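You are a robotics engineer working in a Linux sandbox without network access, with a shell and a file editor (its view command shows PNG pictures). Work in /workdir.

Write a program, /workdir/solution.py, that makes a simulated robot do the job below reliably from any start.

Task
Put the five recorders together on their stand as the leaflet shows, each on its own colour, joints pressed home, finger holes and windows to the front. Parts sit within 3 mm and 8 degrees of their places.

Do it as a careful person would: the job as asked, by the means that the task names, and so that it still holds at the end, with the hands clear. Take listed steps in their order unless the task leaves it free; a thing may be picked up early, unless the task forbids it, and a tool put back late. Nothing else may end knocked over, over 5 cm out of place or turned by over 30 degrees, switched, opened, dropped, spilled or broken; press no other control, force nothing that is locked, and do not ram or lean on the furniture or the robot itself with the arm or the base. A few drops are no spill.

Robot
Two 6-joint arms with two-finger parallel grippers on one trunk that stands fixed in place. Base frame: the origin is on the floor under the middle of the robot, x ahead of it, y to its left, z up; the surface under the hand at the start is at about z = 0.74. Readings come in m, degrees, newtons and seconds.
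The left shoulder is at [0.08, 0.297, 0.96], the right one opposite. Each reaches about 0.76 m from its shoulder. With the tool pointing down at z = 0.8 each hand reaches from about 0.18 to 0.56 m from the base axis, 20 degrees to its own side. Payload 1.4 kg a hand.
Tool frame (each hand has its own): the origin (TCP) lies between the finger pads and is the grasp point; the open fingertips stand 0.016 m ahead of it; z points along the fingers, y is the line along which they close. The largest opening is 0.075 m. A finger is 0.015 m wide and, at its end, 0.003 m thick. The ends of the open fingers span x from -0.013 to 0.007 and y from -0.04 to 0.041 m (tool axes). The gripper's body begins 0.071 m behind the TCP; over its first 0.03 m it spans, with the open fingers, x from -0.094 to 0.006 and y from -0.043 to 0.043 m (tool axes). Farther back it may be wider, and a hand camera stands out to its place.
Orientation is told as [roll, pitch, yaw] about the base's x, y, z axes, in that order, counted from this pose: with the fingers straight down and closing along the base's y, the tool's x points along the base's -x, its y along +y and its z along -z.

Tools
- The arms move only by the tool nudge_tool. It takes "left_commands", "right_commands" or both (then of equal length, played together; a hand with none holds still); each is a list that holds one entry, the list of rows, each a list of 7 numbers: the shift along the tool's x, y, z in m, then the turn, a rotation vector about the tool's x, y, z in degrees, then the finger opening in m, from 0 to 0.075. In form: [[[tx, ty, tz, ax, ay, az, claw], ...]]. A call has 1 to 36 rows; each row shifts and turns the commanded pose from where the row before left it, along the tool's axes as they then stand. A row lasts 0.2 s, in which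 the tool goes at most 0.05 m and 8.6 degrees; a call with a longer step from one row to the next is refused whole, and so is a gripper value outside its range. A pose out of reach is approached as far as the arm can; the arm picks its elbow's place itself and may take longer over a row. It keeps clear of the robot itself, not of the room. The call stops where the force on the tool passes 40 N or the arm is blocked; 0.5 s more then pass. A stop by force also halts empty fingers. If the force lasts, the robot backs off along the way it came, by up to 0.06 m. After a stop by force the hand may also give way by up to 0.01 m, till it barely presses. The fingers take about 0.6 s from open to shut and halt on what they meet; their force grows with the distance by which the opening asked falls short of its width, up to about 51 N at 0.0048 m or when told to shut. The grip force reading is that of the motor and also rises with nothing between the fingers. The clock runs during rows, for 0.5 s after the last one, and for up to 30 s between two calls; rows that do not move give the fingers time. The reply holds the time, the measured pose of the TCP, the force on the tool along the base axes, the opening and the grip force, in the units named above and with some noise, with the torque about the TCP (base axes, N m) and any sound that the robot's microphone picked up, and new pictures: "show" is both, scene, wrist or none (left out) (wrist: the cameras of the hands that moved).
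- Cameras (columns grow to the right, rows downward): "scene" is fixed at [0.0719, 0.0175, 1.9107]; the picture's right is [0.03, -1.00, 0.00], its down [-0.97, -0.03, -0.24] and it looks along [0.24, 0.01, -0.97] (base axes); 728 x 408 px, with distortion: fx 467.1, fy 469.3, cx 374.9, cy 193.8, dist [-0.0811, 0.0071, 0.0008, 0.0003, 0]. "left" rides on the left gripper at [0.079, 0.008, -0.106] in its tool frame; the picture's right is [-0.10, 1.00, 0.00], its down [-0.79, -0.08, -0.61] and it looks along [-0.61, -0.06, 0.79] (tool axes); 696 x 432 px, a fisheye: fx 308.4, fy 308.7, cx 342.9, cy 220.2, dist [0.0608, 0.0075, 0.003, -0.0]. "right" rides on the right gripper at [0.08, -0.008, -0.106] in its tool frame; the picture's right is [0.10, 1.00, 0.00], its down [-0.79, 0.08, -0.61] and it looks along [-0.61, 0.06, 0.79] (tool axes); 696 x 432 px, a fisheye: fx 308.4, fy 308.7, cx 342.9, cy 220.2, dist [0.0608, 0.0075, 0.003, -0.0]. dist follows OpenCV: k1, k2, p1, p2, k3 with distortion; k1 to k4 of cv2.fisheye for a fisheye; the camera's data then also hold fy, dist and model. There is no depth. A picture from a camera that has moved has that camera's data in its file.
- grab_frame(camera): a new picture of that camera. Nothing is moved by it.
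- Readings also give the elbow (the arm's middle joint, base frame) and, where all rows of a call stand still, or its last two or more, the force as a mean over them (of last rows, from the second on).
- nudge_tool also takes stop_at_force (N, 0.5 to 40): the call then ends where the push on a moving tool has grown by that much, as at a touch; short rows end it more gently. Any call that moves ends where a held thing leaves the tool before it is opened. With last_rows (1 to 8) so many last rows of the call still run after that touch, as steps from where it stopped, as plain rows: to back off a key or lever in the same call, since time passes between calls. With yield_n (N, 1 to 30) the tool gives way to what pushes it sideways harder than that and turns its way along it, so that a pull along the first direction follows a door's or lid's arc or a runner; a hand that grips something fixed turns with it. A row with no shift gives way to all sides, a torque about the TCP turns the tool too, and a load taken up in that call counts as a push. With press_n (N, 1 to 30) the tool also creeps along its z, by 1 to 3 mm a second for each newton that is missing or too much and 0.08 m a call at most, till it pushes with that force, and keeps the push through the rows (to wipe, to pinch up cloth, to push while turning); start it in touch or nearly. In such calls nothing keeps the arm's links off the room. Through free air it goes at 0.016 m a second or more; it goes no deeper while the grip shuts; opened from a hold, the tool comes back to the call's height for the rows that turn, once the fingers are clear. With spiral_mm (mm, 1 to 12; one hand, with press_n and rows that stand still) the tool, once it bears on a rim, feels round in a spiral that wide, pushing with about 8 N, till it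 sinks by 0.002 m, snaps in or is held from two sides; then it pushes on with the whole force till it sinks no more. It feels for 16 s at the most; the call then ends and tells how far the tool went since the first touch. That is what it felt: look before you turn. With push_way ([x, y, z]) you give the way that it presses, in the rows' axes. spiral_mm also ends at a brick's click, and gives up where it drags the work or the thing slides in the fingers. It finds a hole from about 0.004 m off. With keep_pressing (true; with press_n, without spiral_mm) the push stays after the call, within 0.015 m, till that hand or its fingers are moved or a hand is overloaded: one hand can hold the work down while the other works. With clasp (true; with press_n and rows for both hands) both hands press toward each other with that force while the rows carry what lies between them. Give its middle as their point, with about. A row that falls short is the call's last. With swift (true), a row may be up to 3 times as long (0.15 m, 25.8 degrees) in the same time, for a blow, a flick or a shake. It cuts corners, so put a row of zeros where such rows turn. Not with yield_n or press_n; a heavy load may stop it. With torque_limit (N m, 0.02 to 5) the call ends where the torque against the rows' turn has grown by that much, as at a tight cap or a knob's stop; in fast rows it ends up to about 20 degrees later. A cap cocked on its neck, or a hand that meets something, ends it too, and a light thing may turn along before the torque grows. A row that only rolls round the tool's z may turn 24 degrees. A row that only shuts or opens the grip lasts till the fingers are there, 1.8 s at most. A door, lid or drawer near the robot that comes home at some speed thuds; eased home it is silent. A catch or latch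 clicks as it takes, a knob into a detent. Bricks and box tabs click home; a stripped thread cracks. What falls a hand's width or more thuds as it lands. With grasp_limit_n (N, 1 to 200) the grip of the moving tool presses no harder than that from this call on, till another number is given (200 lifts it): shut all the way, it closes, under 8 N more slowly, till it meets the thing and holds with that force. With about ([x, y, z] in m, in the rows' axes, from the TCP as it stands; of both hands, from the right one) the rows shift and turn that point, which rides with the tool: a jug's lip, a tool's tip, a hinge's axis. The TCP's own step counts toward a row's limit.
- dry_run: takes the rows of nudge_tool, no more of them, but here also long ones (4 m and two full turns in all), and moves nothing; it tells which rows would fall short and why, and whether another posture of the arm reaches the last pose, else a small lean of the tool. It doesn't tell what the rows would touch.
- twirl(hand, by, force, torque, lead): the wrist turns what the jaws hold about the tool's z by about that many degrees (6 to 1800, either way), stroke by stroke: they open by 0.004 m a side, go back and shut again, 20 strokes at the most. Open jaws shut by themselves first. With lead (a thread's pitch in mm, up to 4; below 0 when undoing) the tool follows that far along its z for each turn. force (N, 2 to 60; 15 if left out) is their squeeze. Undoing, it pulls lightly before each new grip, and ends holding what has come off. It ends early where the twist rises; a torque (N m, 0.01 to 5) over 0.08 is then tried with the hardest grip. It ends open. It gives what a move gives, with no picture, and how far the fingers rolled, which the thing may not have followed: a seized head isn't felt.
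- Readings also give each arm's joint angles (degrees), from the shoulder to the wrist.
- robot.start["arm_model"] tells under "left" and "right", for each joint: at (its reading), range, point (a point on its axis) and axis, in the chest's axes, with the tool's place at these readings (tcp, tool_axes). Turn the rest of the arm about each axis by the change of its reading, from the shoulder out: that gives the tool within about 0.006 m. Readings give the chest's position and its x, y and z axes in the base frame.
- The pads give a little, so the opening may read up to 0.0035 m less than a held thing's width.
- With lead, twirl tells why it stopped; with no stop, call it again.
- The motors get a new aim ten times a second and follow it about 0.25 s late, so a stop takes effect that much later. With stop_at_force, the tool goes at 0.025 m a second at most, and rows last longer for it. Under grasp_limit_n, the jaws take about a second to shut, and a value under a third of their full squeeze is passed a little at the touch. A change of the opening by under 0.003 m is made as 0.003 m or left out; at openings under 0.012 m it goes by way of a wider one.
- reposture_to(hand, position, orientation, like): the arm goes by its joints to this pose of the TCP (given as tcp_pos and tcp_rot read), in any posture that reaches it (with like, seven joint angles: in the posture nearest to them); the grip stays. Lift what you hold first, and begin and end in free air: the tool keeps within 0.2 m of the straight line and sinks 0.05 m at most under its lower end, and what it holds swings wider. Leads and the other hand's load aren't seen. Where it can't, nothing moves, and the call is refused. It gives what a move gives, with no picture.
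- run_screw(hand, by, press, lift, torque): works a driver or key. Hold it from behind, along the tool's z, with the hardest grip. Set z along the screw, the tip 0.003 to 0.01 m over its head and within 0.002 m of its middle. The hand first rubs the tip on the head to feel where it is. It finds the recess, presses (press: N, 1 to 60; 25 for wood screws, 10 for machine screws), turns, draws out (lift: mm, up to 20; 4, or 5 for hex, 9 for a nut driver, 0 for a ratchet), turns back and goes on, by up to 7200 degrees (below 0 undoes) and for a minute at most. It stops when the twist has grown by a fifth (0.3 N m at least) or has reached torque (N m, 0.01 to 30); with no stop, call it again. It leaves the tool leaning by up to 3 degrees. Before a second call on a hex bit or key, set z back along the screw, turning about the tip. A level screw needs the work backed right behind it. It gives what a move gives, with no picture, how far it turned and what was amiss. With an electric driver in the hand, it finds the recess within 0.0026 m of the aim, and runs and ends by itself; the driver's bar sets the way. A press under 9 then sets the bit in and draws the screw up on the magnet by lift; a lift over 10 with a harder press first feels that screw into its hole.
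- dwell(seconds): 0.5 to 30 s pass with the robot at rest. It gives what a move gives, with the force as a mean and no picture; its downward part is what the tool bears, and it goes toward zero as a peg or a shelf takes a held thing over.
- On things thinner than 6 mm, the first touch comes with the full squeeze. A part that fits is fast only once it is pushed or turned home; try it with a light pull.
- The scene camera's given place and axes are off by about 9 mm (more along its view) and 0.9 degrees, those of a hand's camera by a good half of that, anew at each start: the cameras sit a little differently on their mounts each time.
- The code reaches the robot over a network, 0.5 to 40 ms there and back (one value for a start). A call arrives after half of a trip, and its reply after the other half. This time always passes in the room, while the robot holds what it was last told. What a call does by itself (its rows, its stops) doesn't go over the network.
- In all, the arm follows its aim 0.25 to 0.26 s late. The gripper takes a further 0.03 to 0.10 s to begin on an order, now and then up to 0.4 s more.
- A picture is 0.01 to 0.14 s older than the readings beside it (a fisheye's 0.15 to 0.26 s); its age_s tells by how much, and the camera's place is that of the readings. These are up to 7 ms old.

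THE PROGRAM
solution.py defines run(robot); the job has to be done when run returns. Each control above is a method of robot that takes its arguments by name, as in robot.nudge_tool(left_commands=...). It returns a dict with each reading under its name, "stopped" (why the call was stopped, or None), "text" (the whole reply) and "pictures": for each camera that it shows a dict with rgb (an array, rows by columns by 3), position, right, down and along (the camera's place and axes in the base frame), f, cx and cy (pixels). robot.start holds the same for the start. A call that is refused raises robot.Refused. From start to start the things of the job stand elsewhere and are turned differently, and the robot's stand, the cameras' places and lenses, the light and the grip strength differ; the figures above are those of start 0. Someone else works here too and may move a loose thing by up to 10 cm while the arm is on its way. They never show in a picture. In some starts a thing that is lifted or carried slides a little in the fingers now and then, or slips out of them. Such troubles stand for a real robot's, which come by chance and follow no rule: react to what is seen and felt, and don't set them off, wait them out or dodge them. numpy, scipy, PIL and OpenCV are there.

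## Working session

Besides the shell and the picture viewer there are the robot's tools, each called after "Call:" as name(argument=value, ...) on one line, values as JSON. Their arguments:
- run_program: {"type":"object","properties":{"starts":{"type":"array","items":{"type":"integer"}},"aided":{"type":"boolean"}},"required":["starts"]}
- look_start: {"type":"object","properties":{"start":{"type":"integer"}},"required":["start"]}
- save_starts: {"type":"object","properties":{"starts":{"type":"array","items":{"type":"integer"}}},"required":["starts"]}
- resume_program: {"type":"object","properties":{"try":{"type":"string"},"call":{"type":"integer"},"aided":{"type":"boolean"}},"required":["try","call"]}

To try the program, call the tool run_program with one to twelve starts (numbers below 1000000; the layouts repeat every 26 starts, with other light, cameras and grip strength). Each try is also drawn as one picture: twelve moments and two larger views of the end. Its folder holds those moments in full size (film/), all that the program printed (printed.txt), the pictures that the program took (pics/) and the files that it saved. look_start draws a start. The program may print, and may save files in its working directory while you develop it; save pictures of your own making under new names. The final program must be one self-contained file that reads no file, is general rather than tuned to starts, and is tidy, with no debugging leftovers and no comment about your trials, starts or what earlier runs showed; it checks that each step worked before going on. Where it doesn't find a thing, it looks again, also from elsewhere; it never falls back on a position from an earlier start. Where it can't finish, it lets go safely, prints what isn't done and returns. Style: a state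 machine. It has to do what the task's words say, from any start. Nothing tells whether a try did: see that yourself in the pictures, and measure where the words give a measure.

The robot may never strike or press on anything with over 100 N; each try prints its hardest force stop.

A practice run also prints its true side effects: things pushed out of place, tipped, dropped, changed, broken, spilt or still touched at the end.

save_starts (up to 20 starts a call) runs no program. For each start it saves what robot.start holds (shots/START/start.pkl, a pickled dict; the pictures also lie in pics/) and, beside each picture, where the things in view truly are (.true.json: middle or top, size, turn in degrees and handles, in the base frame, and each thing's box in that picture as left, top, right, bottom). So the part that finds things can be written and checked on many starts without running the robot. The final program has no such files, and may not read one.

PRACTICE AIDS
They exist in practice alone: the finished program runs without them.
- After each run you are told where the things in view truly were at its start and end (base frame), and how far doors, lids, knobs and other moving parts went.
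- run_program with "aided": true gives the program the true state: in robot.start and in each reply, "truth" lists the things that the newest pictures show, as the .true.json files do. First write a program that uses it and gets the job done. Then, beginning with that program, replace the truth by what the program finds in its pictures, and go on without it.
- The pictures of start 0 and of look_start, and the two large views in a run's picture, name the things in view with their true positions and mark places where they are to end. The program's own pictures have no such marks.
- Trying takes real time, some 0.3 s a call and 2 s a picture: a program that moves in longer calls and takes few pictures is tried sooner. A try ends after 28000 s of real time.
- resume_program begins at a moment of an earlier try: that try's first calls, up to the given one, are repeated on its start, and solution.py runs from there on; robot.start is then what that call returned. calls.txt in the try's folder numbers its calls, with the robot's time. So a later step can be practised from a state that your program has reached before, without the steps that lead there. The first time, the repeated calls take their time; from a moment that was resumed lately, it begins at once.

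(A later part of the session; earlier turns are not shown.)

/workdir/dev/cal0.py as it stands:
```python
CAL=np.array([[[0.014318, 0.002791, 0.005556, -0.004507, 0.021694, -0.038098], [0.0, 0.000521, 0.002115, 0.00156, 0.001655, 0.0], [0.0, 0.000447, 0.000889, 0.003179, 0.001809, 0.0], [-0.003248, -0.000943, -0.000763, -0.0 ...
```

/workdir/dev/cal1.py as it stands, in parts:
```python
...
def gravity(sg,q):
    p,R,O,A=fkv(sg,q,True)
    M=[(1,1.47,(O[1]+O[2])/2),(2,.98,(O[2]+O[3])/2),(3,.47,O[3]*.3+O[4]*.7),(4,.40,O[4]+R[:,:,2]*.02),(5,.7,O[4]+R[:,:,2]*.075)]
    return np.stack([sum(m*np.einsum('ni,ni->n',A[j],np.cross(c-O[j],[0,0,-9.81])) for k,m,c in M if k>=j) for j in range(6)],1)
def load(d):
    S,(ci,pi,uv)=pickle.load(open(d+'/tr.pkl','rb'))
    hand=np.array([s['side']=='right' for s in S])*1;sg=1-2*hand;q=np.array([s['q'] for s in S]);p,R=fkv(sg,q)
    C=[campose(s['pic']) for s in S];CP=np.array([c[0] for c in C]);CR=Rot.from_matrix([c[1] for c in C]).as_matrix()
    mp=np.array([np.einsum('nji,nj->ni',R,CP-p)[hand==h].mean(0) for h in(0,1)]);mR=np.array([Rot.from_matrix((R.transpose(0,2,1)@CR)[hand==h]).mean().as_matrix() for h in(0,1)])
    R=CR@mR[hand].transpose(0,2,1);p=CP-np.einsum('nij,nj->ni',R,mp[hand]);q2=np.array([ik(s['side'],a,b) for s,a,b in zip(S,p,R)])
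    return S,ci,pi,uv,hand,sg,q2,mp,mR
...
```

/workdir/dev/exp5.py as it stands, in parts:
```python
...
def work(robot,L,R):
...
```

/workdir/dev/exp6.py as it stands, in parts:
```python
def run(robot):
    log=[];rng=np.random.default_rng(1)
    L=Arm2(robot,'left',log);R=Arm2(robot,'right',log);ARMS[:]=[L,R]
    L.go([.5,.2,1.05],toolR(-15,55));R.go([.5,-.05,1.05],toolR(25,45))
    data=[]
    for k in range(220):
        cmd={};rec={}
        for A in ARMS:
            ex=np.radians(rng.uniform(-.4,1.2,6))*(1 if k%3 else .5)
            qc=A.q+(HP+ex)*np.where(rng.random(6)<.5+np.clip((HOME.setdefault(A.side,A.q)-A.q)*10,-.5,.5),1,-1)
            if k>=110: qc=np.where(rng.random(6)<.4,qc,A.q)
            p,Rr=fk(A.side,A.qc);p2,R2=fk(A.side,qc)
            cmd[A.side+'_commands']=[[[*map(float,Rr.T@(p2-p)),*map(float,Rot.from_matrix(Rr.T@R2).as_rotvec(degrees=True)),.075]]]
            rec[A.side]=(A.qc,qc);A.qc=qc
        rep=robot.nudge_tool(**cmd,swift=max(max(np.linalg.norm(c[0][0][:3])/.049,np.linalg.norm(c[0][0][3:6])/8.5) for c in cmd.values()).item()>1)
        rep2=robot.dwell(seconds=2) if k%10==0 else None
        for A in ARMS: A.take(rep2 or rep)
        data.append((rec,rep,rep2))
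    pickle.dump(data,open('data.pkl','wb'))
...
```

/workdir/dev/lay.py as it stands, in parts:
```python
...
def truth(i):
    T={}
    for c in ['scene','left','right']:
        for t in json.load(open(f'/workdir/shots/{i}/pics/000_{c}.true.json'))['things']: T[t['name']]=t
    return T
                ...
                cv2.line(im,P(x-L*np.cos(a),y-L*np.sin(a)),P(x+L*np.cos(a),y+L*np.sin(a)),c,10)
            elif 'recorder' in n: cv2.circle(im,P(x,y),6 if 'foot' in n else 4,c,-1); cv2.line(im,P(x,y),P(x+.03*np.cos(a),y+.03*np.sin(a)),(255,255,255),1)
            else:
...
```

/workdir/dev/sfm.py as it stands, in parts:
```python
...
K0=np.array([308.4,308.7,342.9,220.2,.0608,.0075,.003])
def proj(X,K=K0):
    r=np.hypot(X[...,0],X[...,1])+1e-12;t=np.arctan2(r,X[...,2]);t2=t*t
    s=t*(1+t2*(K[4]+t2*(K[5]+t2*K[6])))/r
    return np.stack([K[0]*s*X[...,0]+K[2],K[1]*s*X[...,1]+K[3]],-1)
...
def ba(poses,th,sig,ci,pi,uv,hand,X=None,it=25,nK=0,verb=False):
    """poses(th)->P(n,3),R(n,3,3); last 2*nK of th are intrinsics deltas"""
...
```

View /workdir/dev/a.png

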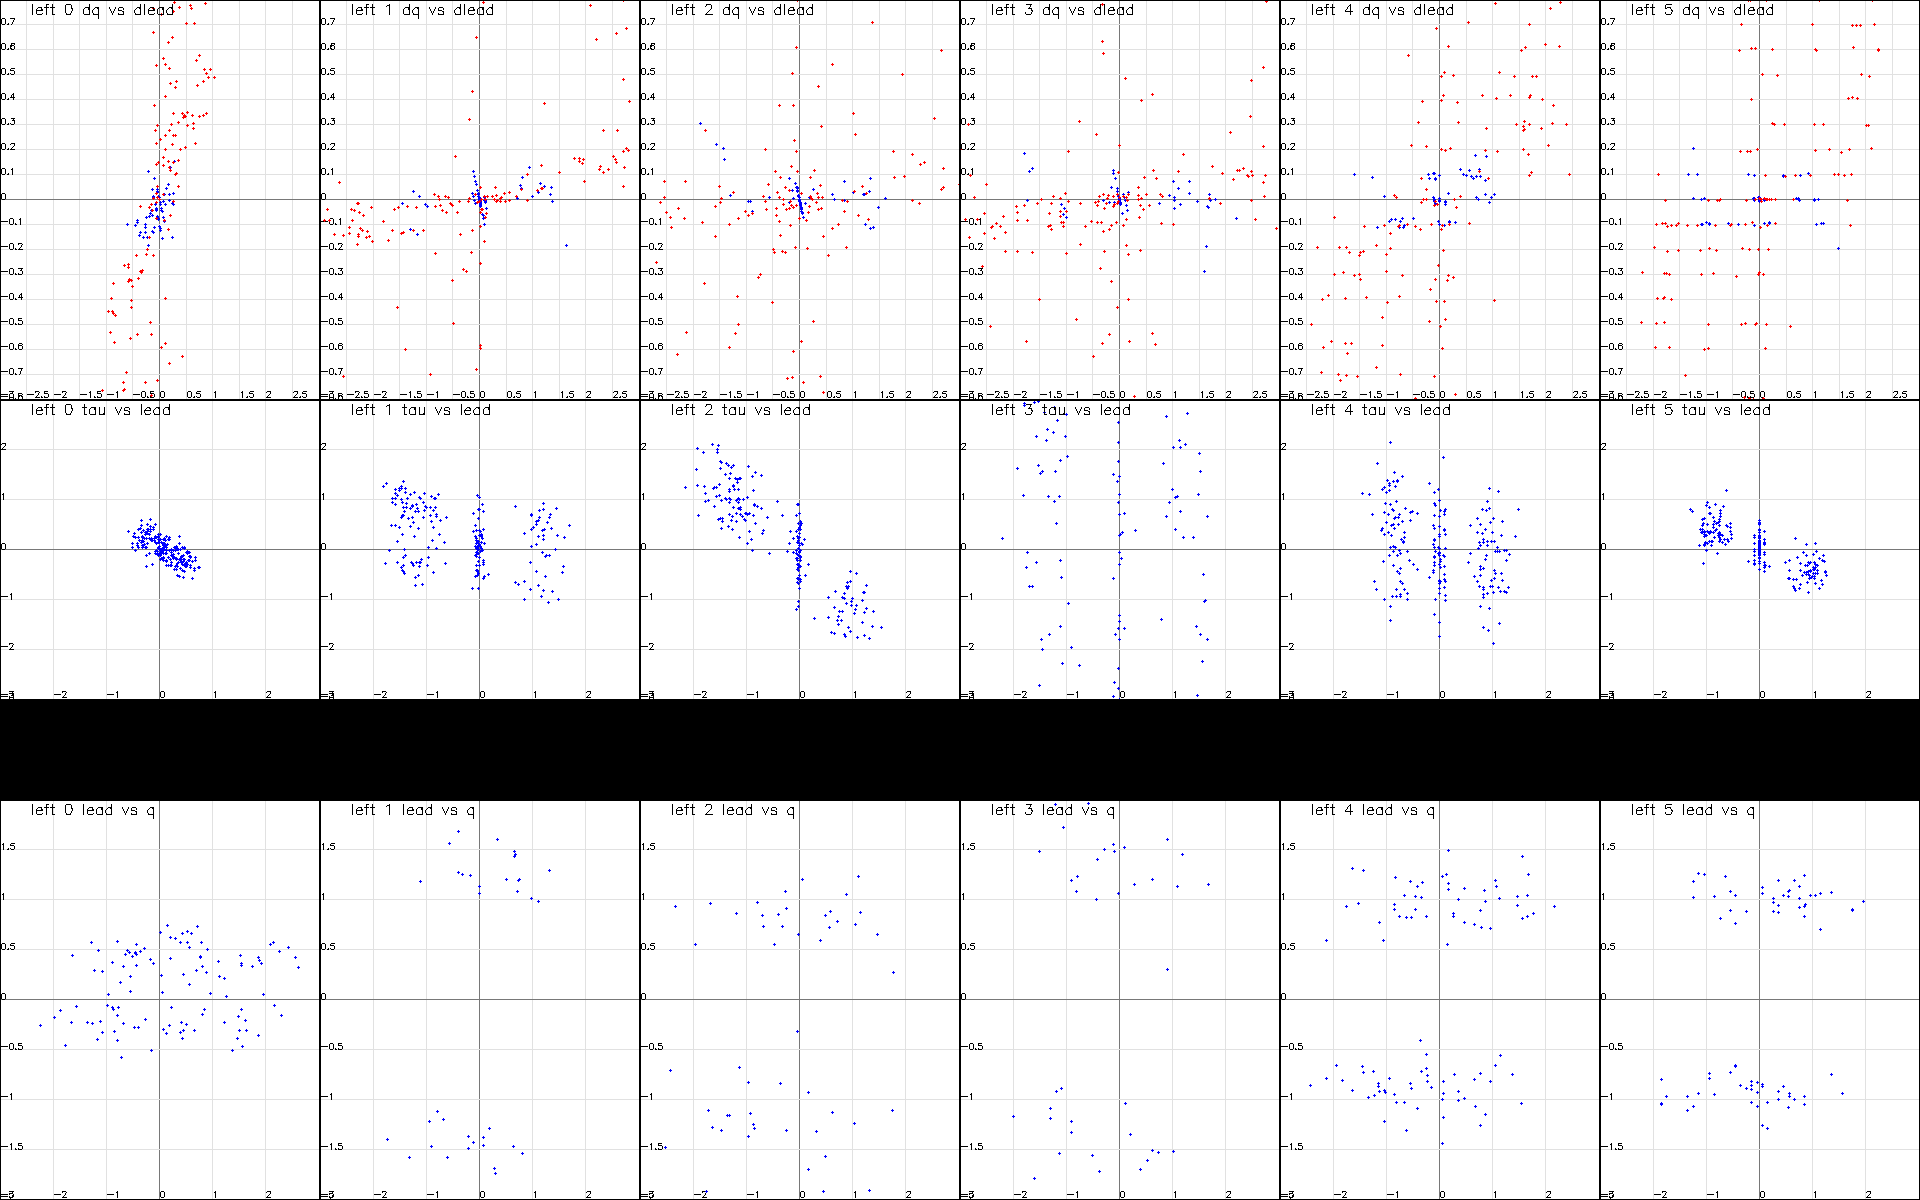

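```bash
cd /workdir/dev; cat mkcal0.py tri2.py; cat ../runs/011_start0/calls.txt | head -3 | cut -c1-300; python3 - <<'E'
import pickle,numpy as np
s=pickle.load(open('/workdir/shots/0/start.pkl','rb'))
print(s.keys()); print({k:v for k,v in s['pictures']['left'].items() if k!='rgb'}); print(s['arm_model']['left']['at'])
for i in (1,2,3):
    s=pickle.load(open(f'/workdir/shots/{i}/start.pkl','rb'));print({k:v for k,v in s['pictures']['left'].items() if k in('f','fy','cx','cy','dist')},s['pictures']['left']['rgb'].shape)
E
```

```text
from cal1 import *
d='../runs/006_start0';th,X,(P,R)=pickle.load(open(d+'/ba.pkl','rb'));S,ci,pi,uv,hand,sg,q,mp,mR=load(d)
A=np.array([[553.4,147.3,781],[579.9,-165.2,795.5],[227,276,802],[248,-321,784],[330,-457,797]])/1e3;B=np.array([[559,145,791],[582,-168,806],[235,277,806],[248,-316,791],[329,-451,806]])/1e3
W=Rot.align_vectors(B-B.mean(0),A-A.mean(0))[0].as_matrix();t=B.mean(0)-W@A.mean(0);print((A@W.T+t-B)*1e3,(np.array([[444.1,199.5,756.3],[447.15,-97,756.5]])/1e3@W.T+t)*1e3,Rot.from_matrix(W).as_rotvec(degrees=True),(W@[.06,0,.92]+t-[.06,0,.92])*1e3)
T=th[:72].reshape(2,6,6).copy()
for h in(0,1):
    o=np.array([.06,.3-.6*h,.96]);T[h,5,:3]=W@(o+T[h,5,:3])+t-o;T[h,5,3:]=(Rot.from_matrix(W)*Rot.from_rotvec(T[h,5,3:])).as_rotvec()
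    T[h,4,:3]+=mp[h];T[h,4,3:]=(Rot.from_rotvec(T[h,4,3:])*Rot.from_matrix(mR[h])).as_rotvec()
open('cal0.py','w').write('CAL=np.array(%s)\n'%T.round(6).tolist())
exec(open('tri.py').read().split('for st,sc')[0])
for st in (0,2):
    d=f'../runs/006_start{st}';S=[l for l in pickle.load(open(d+'/log.pkl','rb')) if l['kind']=='shot'];th,X,(P,R)=pickle.load(open(d+'/ba.pkl','rb'))
    for n,t in truth(st).items():
        if 'foot' not in n: continue
        c=np.array([*t['centre'][:2],t['foot_top_z'][1]]);uv=proj(np.einsum('nji,nj->ni',R,c-P),K)
        ok=[i for i in np.argsort(np.linalg.norm(P-c,axis=1)) if 15<uv[i,1]<200 and 60<uv[i,0]<640][:14]
        g=np.stack(np.meshgrid(*[np.arange(-.02,.0201,.001)]*3,indexing='ij'),-1).reshape(-1,41,3);tot=0
        for i in ok:
            s=.005/np.linalg.norm(P[i]-c)*308;im=np.log(S[i]['pic']['rgb'].max(2).astype(np.float32)+5);im=cv2.GaussianBlur(im,(0,0),s*.6)-cv2.GaussianBlur(im,(0,0),s*.9)
            u=proj((c+g-P[i])@R[i],K).astype(np.float32);tot=tot+cv2.remap(im,u[...,0],u[...,1],1)
        if ok: print(st,n,c,g.reshape(-1,3)[tot.argmin()]*1e3,len(ok))
    m=(X[:,0]>.9)&(X[:,0]<1.3)&(np.bincount(pickle.load(open(d+'/tr.pkl','rb'))[1][1])>8);print(m.sum(),np.histogram(X[m,0],20))
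1 3.2 s nudge_tool
2 7.4 s nudge_tool
3 8.2 s nudge_tool
dict_keys(['stopped', 'text', 'clock', 'left_tcp_pos', 'left_tcp_rot', 'left_force', 'left_ft_torque', 'left_grip_width', 'left_grasp_force', 'left_joint angles', 'left_elbow', 'right_tcp_pos', 'right_tcp_rot', 'right_force', 'right_ft_torque', 'right_grip_width', 'right_grasp_force', 'right_joint angles', 'right_elbow', 'chest position', 'chest axes', 'pictures', 'arm_model'])
{'position': array([0.2153, 0.2726, 1.1158]), 'right': array([ 0.1097,  0.9938, -0.019 ]), 'down': array([ 0.7776, -0.0739,  0.6245]), 'along': array([ 0.6192, -0.0832, -0.7809]), 'f': 308.4, 'cx': 342.9, 'cy': 220.2, 'fy': 308.7, 'dist': array([ 0.0608,  0.0075,  0.003 , -0.    ]), 'model': 'fisheye', 'age_s': 0.219}
[7.27, 1.44, 0.0, 96.03, 81.52, 89.0, 6.64]
{'f': 308.4, 'cx': 342.9, 'cy': 220.2, 'fy': 308.7, 'dist': array([ 0.0608,  0.0075,  0.003 , -0.    ])} (432, 696, 3)
{'f': 308.4, 'cx': 342.9, 'cy': 220.2, 'fy': 308.7, 'dist': array([ 0.0608,  0.0075,  0.003 , -0.    ])} (432, 696, 3)
{'f': 308.4, 'cx': 342.9, 'cy': 220.2, 'fy': 308.7, 'dist': array([ 0.0608,  0.0075,  0.003 , -0.    ])} (432, 696, 3)
```

```bash
mkdir -p /workdir/src; cd /workdir/src; cat > 10_geometry.py <<'E'


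# ------------------------------------------------------------------ geometry

X, Y, Z = np.eye(3)
DEG = np.pi / 180
TABLE = 0.74


def unit(v):
    return v / (np.linalg.norm(v, axis=-1, keepdims=True) + 1e-12)


def wrap(angle):
    return (angle + np.pi) % (2 * np.pi) - np.pi


def turn(axis, angle):
    """Rotation matrices about the x, y or z axis (0, 1, 2)."""
    cos, sin = np.cos(angle), np.sin(angle)
    i, j = (axis + 1) % 3, (axis + 2) % 3
    out = np.zeros(np.shape(angle) + (3, 3))
    out[..., axis, axis] = 1
    out[..., i, i] = out[..., j, j] = cos
    out[..., i, j], out[..., j, i] = -sin, sin
    return out


def frame(position=(0, 0, 0), rotation=np.eye(3)):
    """Poses as 4 x 4 matrices."""
    out = np.zeros(np.broadcast_shapes(np.shape(position)[:-1], np.shape(rotation)[:-2]) + (4, 4))
    out[..., :3, :3], out[..., :3, 3], out[..., 3, 3] = rotation, position, 1
    return out


def twist(six):
    """The pose made of a shift and a rotation vector."""
    six = np.asarray(six, float)
    return frame(six[..., :3], Rotation.from_rotvec(six[..., 3:]).as_matrix())


def untwist(pose):
    return np.concatenate([pose[..., :3, 3], Rotation.from_matrix(pose[..., :3, :3]).as_rotvec()], -1)


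def inverse(pose):
    back = np.swapaxes(pose[..., :3, :3], -1, -2)
    return frame(-(back @ pose[..., :3, 3:])[..., 0], back)


def carry(pose, points):
    """Points given in a pose's axes, told in the axes that the pose is told in."""
    points = np.asarray(points, float)
    if points.ndim == 1:
        return pose[..., :3, :3] @ points + pose[..., :3, 3]
    return points @ np.swapaxes(pose[..., :3, :3], -1, -2) + pose[..., None, :3, 3]


def hand_axes(heading, lean, roll=0.0):
    """Tool axes for fingers that lean from straight down towards a heading."""
    return turn(2, heading) @ turn(1, np.pi - lean) @ turn(2, roll)


# ---------------------------------------------------------------- kinematics

LINKS = np.array([[0, 0, 0], [0.02, 0, 0], [0, 0, 0.264], [-0.06, 0, 0.245],
                  [0, 0, 0.0737], [0, 0, 0], [0.0439, 0, 0.1665]])
JOINT_AXES = (2, 1, 1, 1, 0, 2)
JOINT_LOW = np.array([-148, -88, 16, -88, -88, -118]) * DEG
JOINT_HIGH = np.array([148, 118, 175, 88, 88, 118]) * DEG
STIFFNESS = np.array([80.0, 80, 80, 10, 10, 10])            # N m / rad


def chain(angles):
    """Joint origins, joint axes and the tool's pose, in the axes of the arm's base."""
    rotation, point = np.eye(3), np.zeros(np.shape(angles)[:-1] + (3,))
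    origins, axes = [], []
    for joint, axis in enumerate(JOINT_AXES):
        point = point + rotation @ LINKS[joint]
        rotation = rotation @ turn(axis, angles[..., joint])
        origins.append(point)
        axes.append(rotation[..., axis])
    return np.stack(origins, -2), np.stack(axes, -2), frame(point + rotation @ LINKS[6], rotation)


def joint_angles(tool):
    """The angles that give a tool pose in the axes of the arm's base; nan where out of reach."""
    wrist = carry(tool, -LINKS[6])
    swing = np.arctan2(wrist[..., 1], wrist[..., 0])
    local = turn(2, -swing) @ tool[..., :3, :3]
    pitch = np.arctan2(local[..., 0, 2], local[..., 2, 2]) % (2 * np.pi)
    out = np.hypot(wrist[..., 0], wrist[..., 1]) - LINKS[1, 0] - LINKS[4, 2] * np.sin(pitch)
    up = wrist[..., 2] - LINKS[4, 2] * np.cos(pitch)
    upper, fore = LINKS[2, 2], np.linalg.norm(LINKS[3])
    with np.errstate(invalid="ignore"):
        bend = np.arccos((out ** 2 + up ** 2 - upper ** 2 - fore ** 2) / (2 * upper * fore))
    shoulder = np.arctan2(out, up) - np.arctan2(fore * np.sin(bend), upper + fore * np.cos(bend))
    elbow = bend + np.arctan2(-LINKS[3, 0], LINKS[3, 2])
    return np.stack([swing, shoulder, elbow, pitch - shoulder - elbow,
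                     np.arcsin(np.clip(-local[..., 1, 2], -1, 1)),
                     np.arctan2(local[..., 1, 0], local[..., 1, 1])], -1)


def joint_margin(angles):
    """How far the nearest joint is from its limit; negative where out of reach."""
    return np.nan_to_num(np.minimum(angles - JOINT_LOW, JOINT_HIGH - angles), nan=-1.0).min(-1)


def weight_torque(angles):
    """The torque of the arm's own weight about each joint."""
    origins, axes, tool = chain(angles)
    at, ahead = np.moveaxis(origins, -2, 0), tool[..., :3, 2]
    masses = [(1.47, (at[1] + at[2]) / 2), (0.98, (at[2] + at[3]) / 2), (0.47, 0.3 * at[3] + 0.7 * at[4]),
              (0.40, at[4] + 0.02 * ahead), (0.70, at[4] + 0.075 * ahead)]
    torque = np.zeros(np.shape(angles))
    for link, (mass, middle) in enumerate(masses, 2):
        moment = np.cross(middle[..., None, :] - origins, -9.81 * mass * Z)
        torque[..., :link] += (moment * axes).sum(-1)[..., :link]
    return torque
E
cat > 00_head.py <<'E'
"""Puts five recorders together on their stand."""
import itertools
from dataclasses import dataclass

import cv2
import numpy as np
from scipy import sparse
from scipy.spatial import ConvexHull
from scipy.spatial.transform import Rotation
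E
cat > ../dev/arm_exp.py <<'E'
import pickle,time
np.set_printoptions(suppress=True,linewidth=220,precision=1)
FLEX=np.array([.035,.035,.035,.3,.35,.3])*DEG;PLAY=np.array([.15,.05,.05,.08,.12,.14])*DEG
class Arm:
    def __init__(s,robot,side,aim=None,grip=.075):
        s.robot=robot;s.side=side;c=CAL[side];s.base,s.offset,s.mount=map(np.array,c);s.grip=grip;s.bias=np.zeros(6)
        s.aim=s.canon(robot.start['arm_model'][side]['at']) if aim is None else aim;s.read(robot.start)
    def canon(s,r):
        q=np.array(r)[[0,1,3,4,5,6]]*DEG;q[4]-=np.pi/2
        return q*([-1,1,1,1,-1,-1] if s.side=='left' else 1)
    def read(s,rep):
        side=s.side;q=s.canon(rep[side+'_joint angles']);O,A,T=chain(q);p=T[:3,3];b=np.array([.06,.3 if side=='left' else -.3,.96])
        M=np.vstack([np.cross(A,p-O).T,np.cross(A,O[2]-O).T*[1,1,0,0,0,0],np.eye(6)*.2])
        q=q+np.linalg.lstsq(M,np.r_[rep[side+'_tcp_pos']-b-p,rep[side+'_elbow']-b-O[2],np.zeros(6)],rcond=None)[0]
        s.q=q;s.rep=rep;s.F=np.array(rep[side+'_force']);s.w=rep[side+'_grip_width'];s.g=weight_torque(q)
        tm=STIFFNESS*(s.aim-q)-s.g;s.th=q+s.offset-FLEX*tm-PLAY*np.tanh(tm/.1);s.T=s.fk(s.th)
    def fk(s,th): return s.base@chain(th)[2]
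    def ik(s,T):
        th=joint_angles(inverse(s.base)@T);assert np.all(joint_margin(th)>0),np.degrees(th);return th
    def fric(s,th):
        g=np.abs(weight_torque(th));return (np.array([.45,.65,1.05,1.05,.9,.9])+g*[0,.1,0,.2,0,0])*DEG
    def aim_for(s,th,lead):
        tm=STIFFNESS*lead-weight_torque(th);return th-s.offset+FLEX*tm+PLAY*np.tanh(tm/.1)+lead
    def jac(s,p,th=None):
        O,A,_=chain(s.th if th is None else th);A=A@s.base[:3,:3].T;return np.vstack([np.cross(A,p-carry(s.base,O)).T,A.T])
    def send(s,aims,grip=None,**kw):
        if grip is not None: s.grip=grip
        qq=[s.aim]
        for q in aims:
            d=untwist(inverse(chain(qq[-1])[2])@chain(q)[2]);n=int(max(np.linalg.norm(d[:3])/.045,np.linalg.norm(d[3:])/.14))+1;qq+=list(np.linspace(qq[-1],q,n+1)[1:])
        T=chain(np.array(qq))[2];d=untwist(inverse(T[:-1])@T[1:]);d[:,3:]/=DEG;rows=np.c_[d,np.full(len(d),s.grip)].tolist()
        rep=s.robot.nudge_tool(**{s.side+'_commands':[rows]},**kw);s.aim=qq[-1];s.read(rep);N[0]+=1
        if rep['stopped']: print('STOPPED',rep['stopped']);s.aim=s.q.copy()
        STATE[N[0]]={a.side:(a.aim,a.grip) for a in ARMS}
        if rep['pictures']: LOG.append(dict(side=s.side,rgb=rep['pictures'][s.side]['rgb'],cam=s.T@s.mount,tools={a.side:(a.T,a.w) for a in ARMS},truth=rep.get('truth'),call=N[0]))
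        return rep
    def leads(s,ths,force=None):
        out=[];th=s.th.copy();way=np.clip((s.aim-s.q-s.bias)/s.fric(th),-.7,.7)
        for x in ths:
            m=np.abs(x-th)>.06*DEG;way=np.where(m,np.sign(x-th),way);th=np.where(m,x,th);out.append(s.aim_for(th,s.bias+way*s.fric(th)))
        return out
    def go(s,T,**kw):
        th=s.ik(T);a=s.leads([th])[0];d=untwist(inverse(s.T)@T);n=int(1.7*max(np.linalg.norm(d[:3])/.045,np.linalg.norm(d[3:])/.14))+2
        t=.5-.5*np.cos(np.pi*np.arange(1,n+1)/n);th0=s.th;rep=s.send(list(s.aim+t[:,None]*(a-s.aim))+[a]*2,**kw)
        m=abs(s.th-th0)>2*DEG;s.bias=s.bias+.3*m*(s.aim-s.q-s.bias-np.sign(s.th-th0)*s.fric(th));return rep
    def line(s,T,step=.008,**kw):
        d=untwist(inverse(s.T)@T);n=int(max(np.linalg.norm(d[:3])/step,np.linalg.norm(d[3:])/.07))+1
        a=s.leads(s.ik(s.T@twist(np.arange(1,n+1)[:,None]/n*d)));return s.send(a+[a[-1]]*2,**kw)
    def step(s,th): a=s.leads([th]);return s.send(a*3)
    def jaws(s,w,**kw): return s.send([s.aim]*2,grip=w,**kw)
    def shot(s): return s.send([s.aim],show='wrist')
    def landing(s,tip,z):
        p=carry(s.T,tip);J=s.jac(p)[:3];v=J[:,1]/J[2,1];return p+v*(z-p[2]),J-np.outer(v,J[2]),p[2]-z
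    def trim(s,tip,goal,tol=.0005):
        for k in range(10):
            p,J,h=s.landing(tip,goal[2]);e=(goal-p)[:2];print('%.1f'%(np.linalg.norm(e)*1e3),end=' ')
            if np.linalg.norm(e)<tol: break
            th=s.th.copy();th[3:5]+=np.linalg.solve(J[:2,3:5],e)
            h2=carry(s.fk(th),tip)[2]-goal[2]
            if not .002<h2<.012: th[1]+=(.006-h2)/s.jac(p)[2,1]
            s.step(th)
        print('trim h %.1f'%(h*1e3))
    def push(s,T,F,rows=3):
        th=s.ik(T);lead=s.bias+s.jac(T[:3,3],th)[:3].T@F/STIFFNESS;a=s.aim_for(th,lead);return s.send(list(np.linspace(s.aim,a,rows+1)[1:])+[a])
    def thing(s,name):
        for t in s.rep['truth']:
            if t['name']==name.replace(' ',' recorder '): return np.array(t['centre']),t['yaw'],t['tilt']
    def say(s,tag,*names):
        print(N[0],tag,'tcp',s.T[:3,3]*1e3,'F',s.F,'w',s.w,*[(*(t[0]*1e3).round().astype(int).tolist(),int(t[1]),t[2]) for t in map(s.thing,names) if t],*[(k,v) for k,v in s.rep.items() if not k.startswith(('left_','right_','chest','truth','text','pict','clock','stopped')) and 'allow' not in k])
ARMS=[];N=[0];LOG=[];STATE={}
def up(T,z): return frame(Z*z)@T
def tool(p,az,lean,roll=0): return frame(p,hand_axes(az*DEG,lean*DEG,roll*DEG))
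def pick(A,name,dz,az,lean):
    for _ in range(2):
        T=tool(A.thing(name)[0]+dz*Z,az,lean);A.go(T@frame(-.06*Z),grip=.05);A.shot()
    T=tool(A.thing(name)[0]+dz*Z,az,lean);A.line(T);A.step(A.ik(T));A.jaws(0);A.shot();A.say('shut',name)
def run(robot):
    if RESUME:
        st=pickle.load(open(f'/workdir/runs/{RESUME[0]}/log.pkl','rb'))[1][RESUME[1]];N[0]=RESUME[1];ARMS[:]=[Arm(robot,k,*v) for k,v in st.items()]
    else: ARMS[:]=[Arm(robot,k) for k in('left','right')]
    t=time.time()
    try: work(robot,*ARMS)
    finally: pickle.dump((LOG,STATE),open('log.pkl','wb'));print('time',time.time()-t)
E
cd ../dev; cat > mkcal1.py <<'E'
from cal1 import *
from lay import truth
exec(open('../src/00_head.py').read()+open('../src/10_geometry.py').read())
FLEX=np.array([.035,.035,.035,.3,.35,.3])*DEG;PLAY=np.array([.15,.05,.05,.08,.12,.14])*DEG
for st in (0,2):
    d=f'../runs/006_start{st}'
    S,ci,pi,uv,hand,sg,q,mp,mR=load(d);g=gravity(sg,q);tm=STIFFNESS*(np.array([s['qc'] for s in S])-q)-g;q1=q-FLEX*tm-PLAY*np.tanh(tm/.1)
    def parts(th):
        T=th[:36].reshape(2,3,6);return frame([[.06,.3,.96],[.06,-.3,.96]])@twist(T[:,0]),T[:,1],frame(mp,mR)@twist(T[:,2])
    def poses(th):
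        B,o,M=parts(th);qq=q1+o[hand]
        if len(th)>100: qq=qq+th[36:-10].reshape(-1,6)
        C=B[hand]@chain(qq)[2]@M[hand];return C[:,:3,3],C[:,:3,:3]
    sig=np.r_[([.005]*3+[.012]*3+[.05]*6+[.01]*6)*2,[5,5,5,5,.02]*2]
    th,XX,e,sd=ba(poses,np.zeros(46),sig,ci,pi,uv,hand,nK=5,it=20);print(np.median(e))
    th,XX,e,sd=ba(poses,np.r_[th[:36],np.zeros(q.size),th[36:]],np.r_[sig[:36],np.full(q.size,.001),sig[36:]],ci,pi,uv,hand,XX,nK=5,it=14);print(np.median(e),th[-10:],np.degrees(th[36:-10].reshape(-1,6)).std(0))
    sc=np.array([[1e3]*3+[57.3]*3,[57.3]*6,[1e3]*3+[57.3]*3]*2);print(np.c_[th[:36].reshape(6,6)*sc,sd[:36].reshape(6,6)*sc])
    P,R=poses(th);K=K0.copy();K[:5]+=(th[-10:-5]+th[-5:])/2
    S=[l for l in pickle.load(open(d+'/log.pkl','rb')) if l['kind']=='shot'];A=[];Bt=[]
    for n,t in truth(st).items():
        if 'foot' not in n: continue
        c=np.array([*t['centre'][:2],t['foot_top_z'][1]]);u=proj(np.einsum('nji,nj->ni',R,c-P),K)
        ok=[i for i in np.argsort(np.linalg.norm(P-c,axis=1)) if 15<u[i,1]<200 and 60<u[i,0]<640][:14]
        gg=np.stack(np.meshgrid(*[np.arange(-.02,.0201,.0005)]*3,indexing='ij'),-1).reshape(-1,81,3);tot=0
        for i in ok:
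            s=.005/np.linalg.norm(P[i]-c)*308;im=np.log(S[i]['pic']['rgb'].max(2).astype(np.float32)+5);im=cv2.GaussianBlur(im,(0,0),s*.6)-cv2.GaussianBlur(im,(0,0),s*.9)
            w=proj((c+gg-P[i])@R[i],K).astype(np.float32);tot=tot+cv2.remap(im,w[...,0],w[...,1],1)
        if len(ok)>2: A.append(c+gg.reshape(-1,3)[tot.argmin()]);Bt.append(c);print(n,c,(A[-1]-c)*1e3,len(ok))
    A=np.array(A);Bt=np.array(Bt);W=Rot.align_vectors(Bt-Bt.mean(0),A-A.mean(0))[0].as_matrix();W=frame(Bt.mean(0)-W@A.mean(0),W);print((carry(W,A)-Bt)*1e3)
    B,o,M=parts(th);print(untwist(W@B)*sc[0])
    if st==0: open('cal_exp.py','w').write('CAL=%s\n'%{k:[x.round(7).tolist() for x in(W@B[h],o[h],M[h])] for h,k in enumerate(('left','right'))})
    pickle.dump(dict(cams=W@frame(P,R),K=K,B=W@B,o=o,M=M,X=carry(W,XX)),open(d+'/cal.pkl','wb'))
E
python3 mkcal1.py
```

```text
0.4547757125100586
0.2745173553290092 [ 0.26  0.03 -1.48 -0.25 -0.    0.29 -0.1  -1.55 -0.28 -0.  ] [0.03 0.03 0.04 0.05 0.05 0.05]
[[ 0.36  1.04 -0.27  0.04  0.05  0.05  4.88  3.54  4.1   0.39  0.49  0.67]
 [ 0.82  0.02  0.81 -0.27  1.14 -2.17  0.9   0.03  0.05  0.05  0.02  0.56]
 [ 1.26 -0.64 -7.26  0.04  0.3   0.11  1.25  0.19  0.16  0.03  0.34  0.44]
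 [-0.36 -1.04  0.27  0.01 -0.05  0.02  4.88  3.54  4.1   0.39  0.49  0.67]
 [ 0.43  0.41  0.26 -1.61 -0.51 -2.39  0.9   0.03  0.05  0.05  0.02  0.56]
 [ 0.23  4.6   4.69  0.21  0.06 -0.08  1.15  0.21  0.18  0.03  0.34  0.44]]
red recorder foot [0.56 0.14 0.79] [ -5.   2. -10.] 14
cream recorder foot [ 0.33 -0.45  0.81] [ 1.5 -5.  -8.5] 4
brown recorder foot [ 0.58 -0.17  0.81] [ -1.    0.5 -11. ] 14
blue recorder foot [0.23 0.28 0.81] [-8.  -0.5 -4. ] 14
green recorder foot [ 0.25 -0.32  0.79] [ 0.  -4.5 -6.5] 8
[[ 0.8   1.36 -0.27]
 [-0.5  -2.73 -0.16]
 [ 0.62 -0.4   0.27]
 [-0.84  3.02  0.11]
 [-0.08 -1.26  0.06]]
[[  65.39  307.24  961.11   -0.16   -0.85   -0.67]
 [  57.08 -294.78  963.76   -0.2    -0.95   -0.69]]
0.535969426545052
0.26668960801507324 [ 0.17 -0.14 -1.42 -0.37 -0.    0.26 -0.25 -1.45 -0.56 -0.  ] [0.1  0.03 0.06 0.09 0.05 0.07]
[[-0.36 -2.63  1.18 -0.25  0.23 -0.05  4.88  3.54  4.09  0.4   0.49  0.67]
 [-0.94  0.31  0.2  -0.6   0.33  3.4   0.91  0.03  0.05  0.04  0.02  0.56]
 [ 0.15 -1.45  6.81 -0.03 -0.53 -0.24  1.17  0.18  0.16  0.03  0.34  0.44]
 [ 0.36  2.63 -1.18  0.01 -0.23 -0.02  4.88  3.54  4.09  0.4   0.49  0.67]
 [-0.3   0.78 -0.46  3.13  3.46  0.1   0.91  0.03  0.05  0.05  0.02  0.56]
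 [-3.53 -0.15 -6.92 -0.81  0.04  0.07  1.26  0.2   0.17  0.03  0.34  0.44]]
red recorder foot [0.38 0.27 0.79] [-4. -8. -6.] 14
cream recorder foot [ 0.41 -0.1   0.81] [-12.5  -9.   -4.5] 14
brown recorder foot [ 0.34 -0.22  0.81] [-14.5  -7.   -2. ] 14
blue recorder foot [0.42 0.51 0.81] [-0.5 -8.  -6.5] 14
green recorder foot [ 0.36 -0.33  0.79] [-17.5  -7.   -1.5] 14
[[ 1.05 -0.14 -0.71]
 [-0.2  -0.74 -0.67]
 [ 0.25 -0.09  0.26]
 [-0.71  0.68  0.65]
 [-0.39  0.29  0.47]]
[[  61.4   297.95  961.95    0.03   -0.63    1.11]
 [  74.28 -296.63  956.78    0.29   -1.08    1.15]]
```

```bash
cd /workdir/dev; cat > exp7.py <<'E'
RESUME=None
def inhand(A,n,half):
    c=A.thing(n)[0];return carry(inverse(A.T),c-half*Z)
def j1down(A,d):
    th=A.th.copy();th[1]-=d/A.jac(A.T[:3,3])[2,1];A.step(th)
def work(robot,L,R):
    peg=np.array([.45,.124,.765])
    L.go(tool([.40,.27,.88],-70,55))
    n='cream foot';pick(R,n,.023,-40,35)
    R.line(up(R.T,.2),step=.03);R.go(tool([.3,-.13,1.],40,35));T=tool(peg+(.056+.052)*Z,40,35);R.go(up(T,.02));R.line(T);R.shot();R.say('over',n)
    tip=inhand(R,n,.033);print(tip*1e3);R.trim(tip,peg+.042*Z);R.say('over',n);tip=(tip+inhand(R,n,.033))/2;R.trim(tip,peg+.042*Z);R.shot();L.shot();R.shot();R.say('over',n)
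    h=R.landing(tip,.807)[2];j1down(R,h+.005);R.say('j1',n)
    for z in(.03,.015,.004,-.001):
        T=frame(peg+z*Z,T[:3,:3])@frame(-tip);R.line(T,step=.004);R.say('down',n)
    R.jaws(.045);R.say('open',n);R.line(up(R.T,.04));R.shot();R.say('up',n)
    R.go(tool([.3,-.15,.97],0,50))
    f=n;n='cream body';pick(R,n,.045,-10,45)
    R.line(up(R.T,.1));R.say('up',n);R.go(tool([.34,-.1,.99],0,45))
    T=tool(peg+(.066+.1245+.01)*Z,40,45);R.go(up(T,.02));R.line(T);L.shot();R.shot();R.say('over',n,f)
    tip=inhand(R,n,.0795);print(tip*1e3);goal=R.thing(f)[0]+.033*Z
    R.trim(tip,goal);R.say('over',n,f);tip=(tip+inhand(R,n,.0795))/2;R.trim(tip,goal);R.say('over',n,f)
    h=R.landing(tip,goal[2])[2];j1down(R,h+.004);R.say('j1',n,f)
    for F in(3,6,9,12,15,18,21,24):
        z=carry(R.T,tip)[2];T=frame([*goal[:2],z],T[:3,:3])@frame(-tip);rep=R.push(T,-F*Z);R.say('F%d'%F,n,f)
        if rep['stopped']: break
    L.shot();R.push(R.T,0*Z,8);R.say('F0',n,f)
    R.jaws(.045);R.say('open',n,f);R.line(R.T@frame(-.06*Z));R.shot();R.say('up',n,f)
E
cat > mk.sh <<'E'
cd /workdir/dev; cat ../src/00_head.py ../src/10_geometry.py cal_exp.py arm_exp.py $1 > ../solution.py
E
sh mk.sh exp7.py
```

```text
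(no output)
```

Call:
run_program(starts=[0], aided=true)

```text
start 0: the program ran to its end; ended at 124 s after 86 calls; force stops 0; side effects: none; picture: runs/012_start0/film.png
truly, at the start (base frame, m): red recorder foot middle [0.559, 0.145, 0.765], turned -79.0 degrees; cream recorder foot middle [0.329, -0.451, 0.773], turned 69.0 degrees; brown recorder foot middle [0.582, -0.168, 0.773], turned 125.0 degrees; blue recorder foot middle [0.235, 0.277, 0.773], turned 35.0 degrees; green recorder foot middle [0.248, -0.316, 0.765], turned -128.0 degrees; red recorder body middle [0.376, -0.283, 0.817], turned -46.0 degrees; red recorder head middle [0.258, 0.206, 0.753], turned 20.0 degrees; cream recorder body middle [0.419, -0.218, 0.835], turned -83.0 degrees; cream recorder head middle [0.46, 0.338, 0.755], turned 111.0 degrees; brown recorder body middle [0.487, -0.329, 0.835], turned -38.0 degrees; brown recorder head middle [0.317, 0.098, 0.755], turned 82.0 degrees; blue recorder body middle [0.453, -0.274, 0.835], turned -68.0 degrees; blue recorder head middle [0.504, 0.53, 0.755], turned 74.0 degrees; green recorder body middle [0.411, -0.339, 0.817], turned -30.0 degrees; green recorder head middle [0.309, 0.391, 0.753], turned -79.0 degrees; drying board middle [0.423, -0.292, 0.762], turned -58.0 degrees
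truly, at the end (base frame, m): red recorder foot middle [0.559, 0.145, 0.765], turned -79.0 degrees; cream recorder foot middle [0.45, 0.123, 0.797], turned 148.0 degrees; brown recorder foot middle [0.582, -0.168, 0.773], turned 125.0 degrees; blue recorder foot middle [0.235, 0.277, 0.773], turned 35.0 degrees; green recorder foot middle [0.248, -0.316, 0.765], turned -128.0 degrees; red recorder body middle [0.376, -0.283, 0.817], turned -46.0 degrees; red recorder head middle [0.258, 0.206, 0.753], turned 20.0 degrees; cream recorder body middle [0.45, 0.123, 0.896], turned -33.0 degrees; cream recorder head middle [0.46, 0.338, 0.755], turned 111.0 degrees; brown recorder body middle [0.487, -0.329, 0.835], turned -38.0 degrees; brown recorder head middle [0.317, 0.098, 0.755], turned 82.0 degrees; blue recorder body middle [0.453, -0.274, 0.835], turned -68.0 degrees; blue recorder head middle [0.504, 0.53, 0.755], turned 74.0 degrees; green recorder body middle [0.411, -0.339, 0.817], turned -30.0 degrees; green recorder head middle [0.309, 0.391, 0.753], turned -79.0 degrees; recorder stand middle [0.45, 0.05, 0.773], turned -90.0 degrees
 1.3] w 0.0253 (451, 125, 850, 148, 2)
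38 j1 tcp [450.5 126.  852.4] F [1.8 0.9 2.3] w 0.0253 (450, 123, 833, 148, 1)
39 down tcp [451.  126.1 846.8] F [8.1 7.8 0.1] w 0.0253 (450, 124, 827, 148, 1)
40 down tcp [450.4 126.3 829.3] F [1.3 1.4 2.4] w 0.0253 (449, 124, 810, 148, 1)
41 down tcp [450.3 126.7 819.6] F [ 0.5 -0.4  3.3] w 0.0253 (450, 124, 800, 148, 1)
42 down tcp [450.5 126.2 817.6] F [-1.2  0.1  2.4] w 0.0253 (450, 124, 798, 148, 1)
43 open tcp [451.5 126.9 816.6] F [1.4 1.4 2.5] w 0.0454 (450, 124, 797, 148, 0)
45 up tcp [451.3 126.2 853.5] F [ 0.1  1.3 -3.8] w 0.0454 (450, 124, 797, 148, 0)
54 shut tcp [ 417.9 -217.7  878.8] F [-0.3 -0.5 -0.2] w 0.0214 (418, -220, 836, -83, 1)
55 up tcp [ 413.3 -219.8  975.2] F [-0.5  0.8 -5. ] w 0.0214 (413, -223, 932, -83, 1)
60 over tcp [449.7 123.5 964.3] F [6.3 8.5 2. ] w 0.0214 (449, 121, 922, -33, 0) (450, 124, 797, 148, 0)
[87.4 -1.2 84.8]
5.8 0.9 0.3 trim h 5.4
62 over tcp [451.5 126.8 957.2] F [0.5 2.3 2.2] w 0.0214 (451, 124, 915, -33, 0) (450, 124, 797, 148, 0)
0.6 0.7 0.8 0.8 0.8 0.8 0.8 0.8 0.8 0.8 trim h 5.3
72 over tcp [451.6 126.7 957.1] F [-1.5 -0.4  0.9] w 0.0214 (452, 124, 915, -33, 0) (450, 124, 797, 148, 0)
73 j1 tcp [452.  126.7 946.5] F [-1.7 -0.8  1.1] w 0.0214 (451, 124, 905, -33, 1) (450, 124, 797, 148, 0)
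74 F3 tcp [451.8 126.5 939.3] F [6.4 6.5 5.4] w 0.0214 (451, 124, 897, -33, 1) (450, 123, 797, 148, 0)
75 F6 tcp [451.4 127.  939.5] F [5.1 5.4 8.4] w 0.0214 (451, 124, 897, -33, 0) (450, 123, 797, 148, 0)
76 F9 tcp [451.3 126.8 939.9] F [ 0.6  0.5 10.4] w 0.0214 (451, 123, 897, -33, 0) (450, 123, 797, 148, 0)
77 F12 tcp [451.1 126.6 939.7] F [ 3.1  1.4 11.3] w 0.0214 (451, 123, 897, -33, 0) (450, 123, 797, 148, 0)
78 F15 tcp [451.  126.5 939.4] F [ 0.9  0.3 13.8] w 0.0214 (450, 123, 897, -33, 0) (450, 123, 797, 148, 0)
79 F18 tcp [450.3 125.3 937.9] F [ 3.4  2.7 18.6] w 0.0214 (450, 123, 897, -33, 0) (450, 123, 797, 148, 0)
80 F21 tcp [450.2 125.8 936.9] F [-0.4 -0.5 19.4] w 0.0214 (450, 123, 896, -33, 0) (450, 123, 797, 148, 0) ('heard', 'snap')
81 F24 tcp [450.3 125.8 936.5] F [ 4.2  2.7 23.4] w 0.0214 (450, 123, 896, -33, 0) (450, 123, 797, 148, 0)
83 F0 tcp [450.3 125.5 937.9] F [0.3 0.3 1.9] w 0.0214 (450, 123, 896, -33, 0) (450, 123, 797, 148, 0)
84 open tcp [450.4 125.5 938. ] F [2.  2.9 1.4] w 0.0454 (450, 123, 896, -33, 0) (450, 123, 797, 148, 0)
86 up tcp [417.4  99.7 982.1] F [6.6 6.3 0.7] w 0.0454 (450, 123, 896, -33, 0) (450, 123, 797, 148, 0)
time 158.16556119918823
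```

```bash
cd /workdir/dev
cat > exp8.py <<'E'
RESUME=None
def inhand(A,n,half):
    c=A.thing(n)[0];return carry(inverse(A.T),c-half*Z)
def j1down(A,d):
    th=A.th.copy();th[1]-=d/A.jac(A.T[:3,3])[2,1];A.step(th)
def probe(A,T,tip,goal,offs,*names):
    for o in offs:
        A.trim(tip,goal+np.r_[o,0]/1e3,.0006);h=A.landing(tip,goal[2])[2];j1down(A,h+.006);A.say('j1 %s'%(o,),*names)
        if carry(A.T,tip)[2]>goal[2]-.004:
            for F in(3,6): A.push(A.T,-F*Z,2);A.say('F',*names)
            A.push(A.T,0*Z,2)
        A.line(frame(goal+.006*Z,T[:3,:3])@frame(-tip))
def work(robot,L,R):
    peg=np.array([.45,.198,.764])
    n='red foot';pick(L,n,.018,-20,40)
    L.line(up(L.T,.09),step=.03);T=tool(peg+(.0435+.043)*Z,-15,40);L.go(up(T,.02));L.line(T);L.shot();L.say('over',n)
    tip=inhand(L,n,.0255);goal=peg+.033*Z
    probe(L,T,tip,goal,[(0,2),(0,-3),(3,0),(-4,0),(0,4),(0,-5)],n)
    L.trim(tip,goal);h=L.landing(tip,goal[2])[2];j1down(L,h+.005);L.say('j1',n)
    for z in(.015,.002):
        T=frame(peg+z*Z,T[:3,:3])@frame(-tip);L.line(T,step=.004);L.say('down',n)
    for F in([0,2,0],[0,-2,0],[3,0,0],[-3,0,0],[0,0,-2]): L.push(T,np.array(F));L.say(F,n)
    L.jaws(.045);L.say('open',n);L.line(up(L.T,.04));L.shot();L.say('up',n);L.go(tool([.40,.33,.87],-70,55))
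    R.go(tool([.3,-.28,.97],0,40))
    f=n;n='red body';pick(R,n,.03,-10,50)
    R.line(up(R.T,.1));R.say('up',n);R.go(tool([.33,-.26,1.],0,50));R.go(tool([.34,-.1,.99],0,50))
    T=tool(peg+(.051+.091+.01)*Z,40,50);R.go(up(T,.02));R.line(T);L.shot();R.shot();R.say('over',n,f)
    tip=inhand(R,n,.061);goal=R.thing(f)[0]+.0255*Z
    probe(R,T,tip,goal,[(0,1),(0,-2),(2,0),(-3,0),(0,3),(0,-4)],n,f)
E
sed -i "s/print('%.1f'%(np.linalg.norm(e)\*1e3),end=' ')/pass/; s/print('trim h %.1f'%(h\*1e3))/print('trim',k,e*1e3,end=' ')/; s/for k in range(10):/for k in range(6):/; s/            s.step(th)$/            th0=s.th;s.step(th+more);more=np.where(abs(s.th-th0)<.5*abs(th-th0),more+np.sign(th-th0)*.12*DEG,0)/; s/    def trim(s,tip,goal,tol=.0005):/    def trim(s,tip,goal,tol=.0005):\n        more=0/" arm_exp.py; sh mk.sh exp8.py
```

```text
(no output)
```

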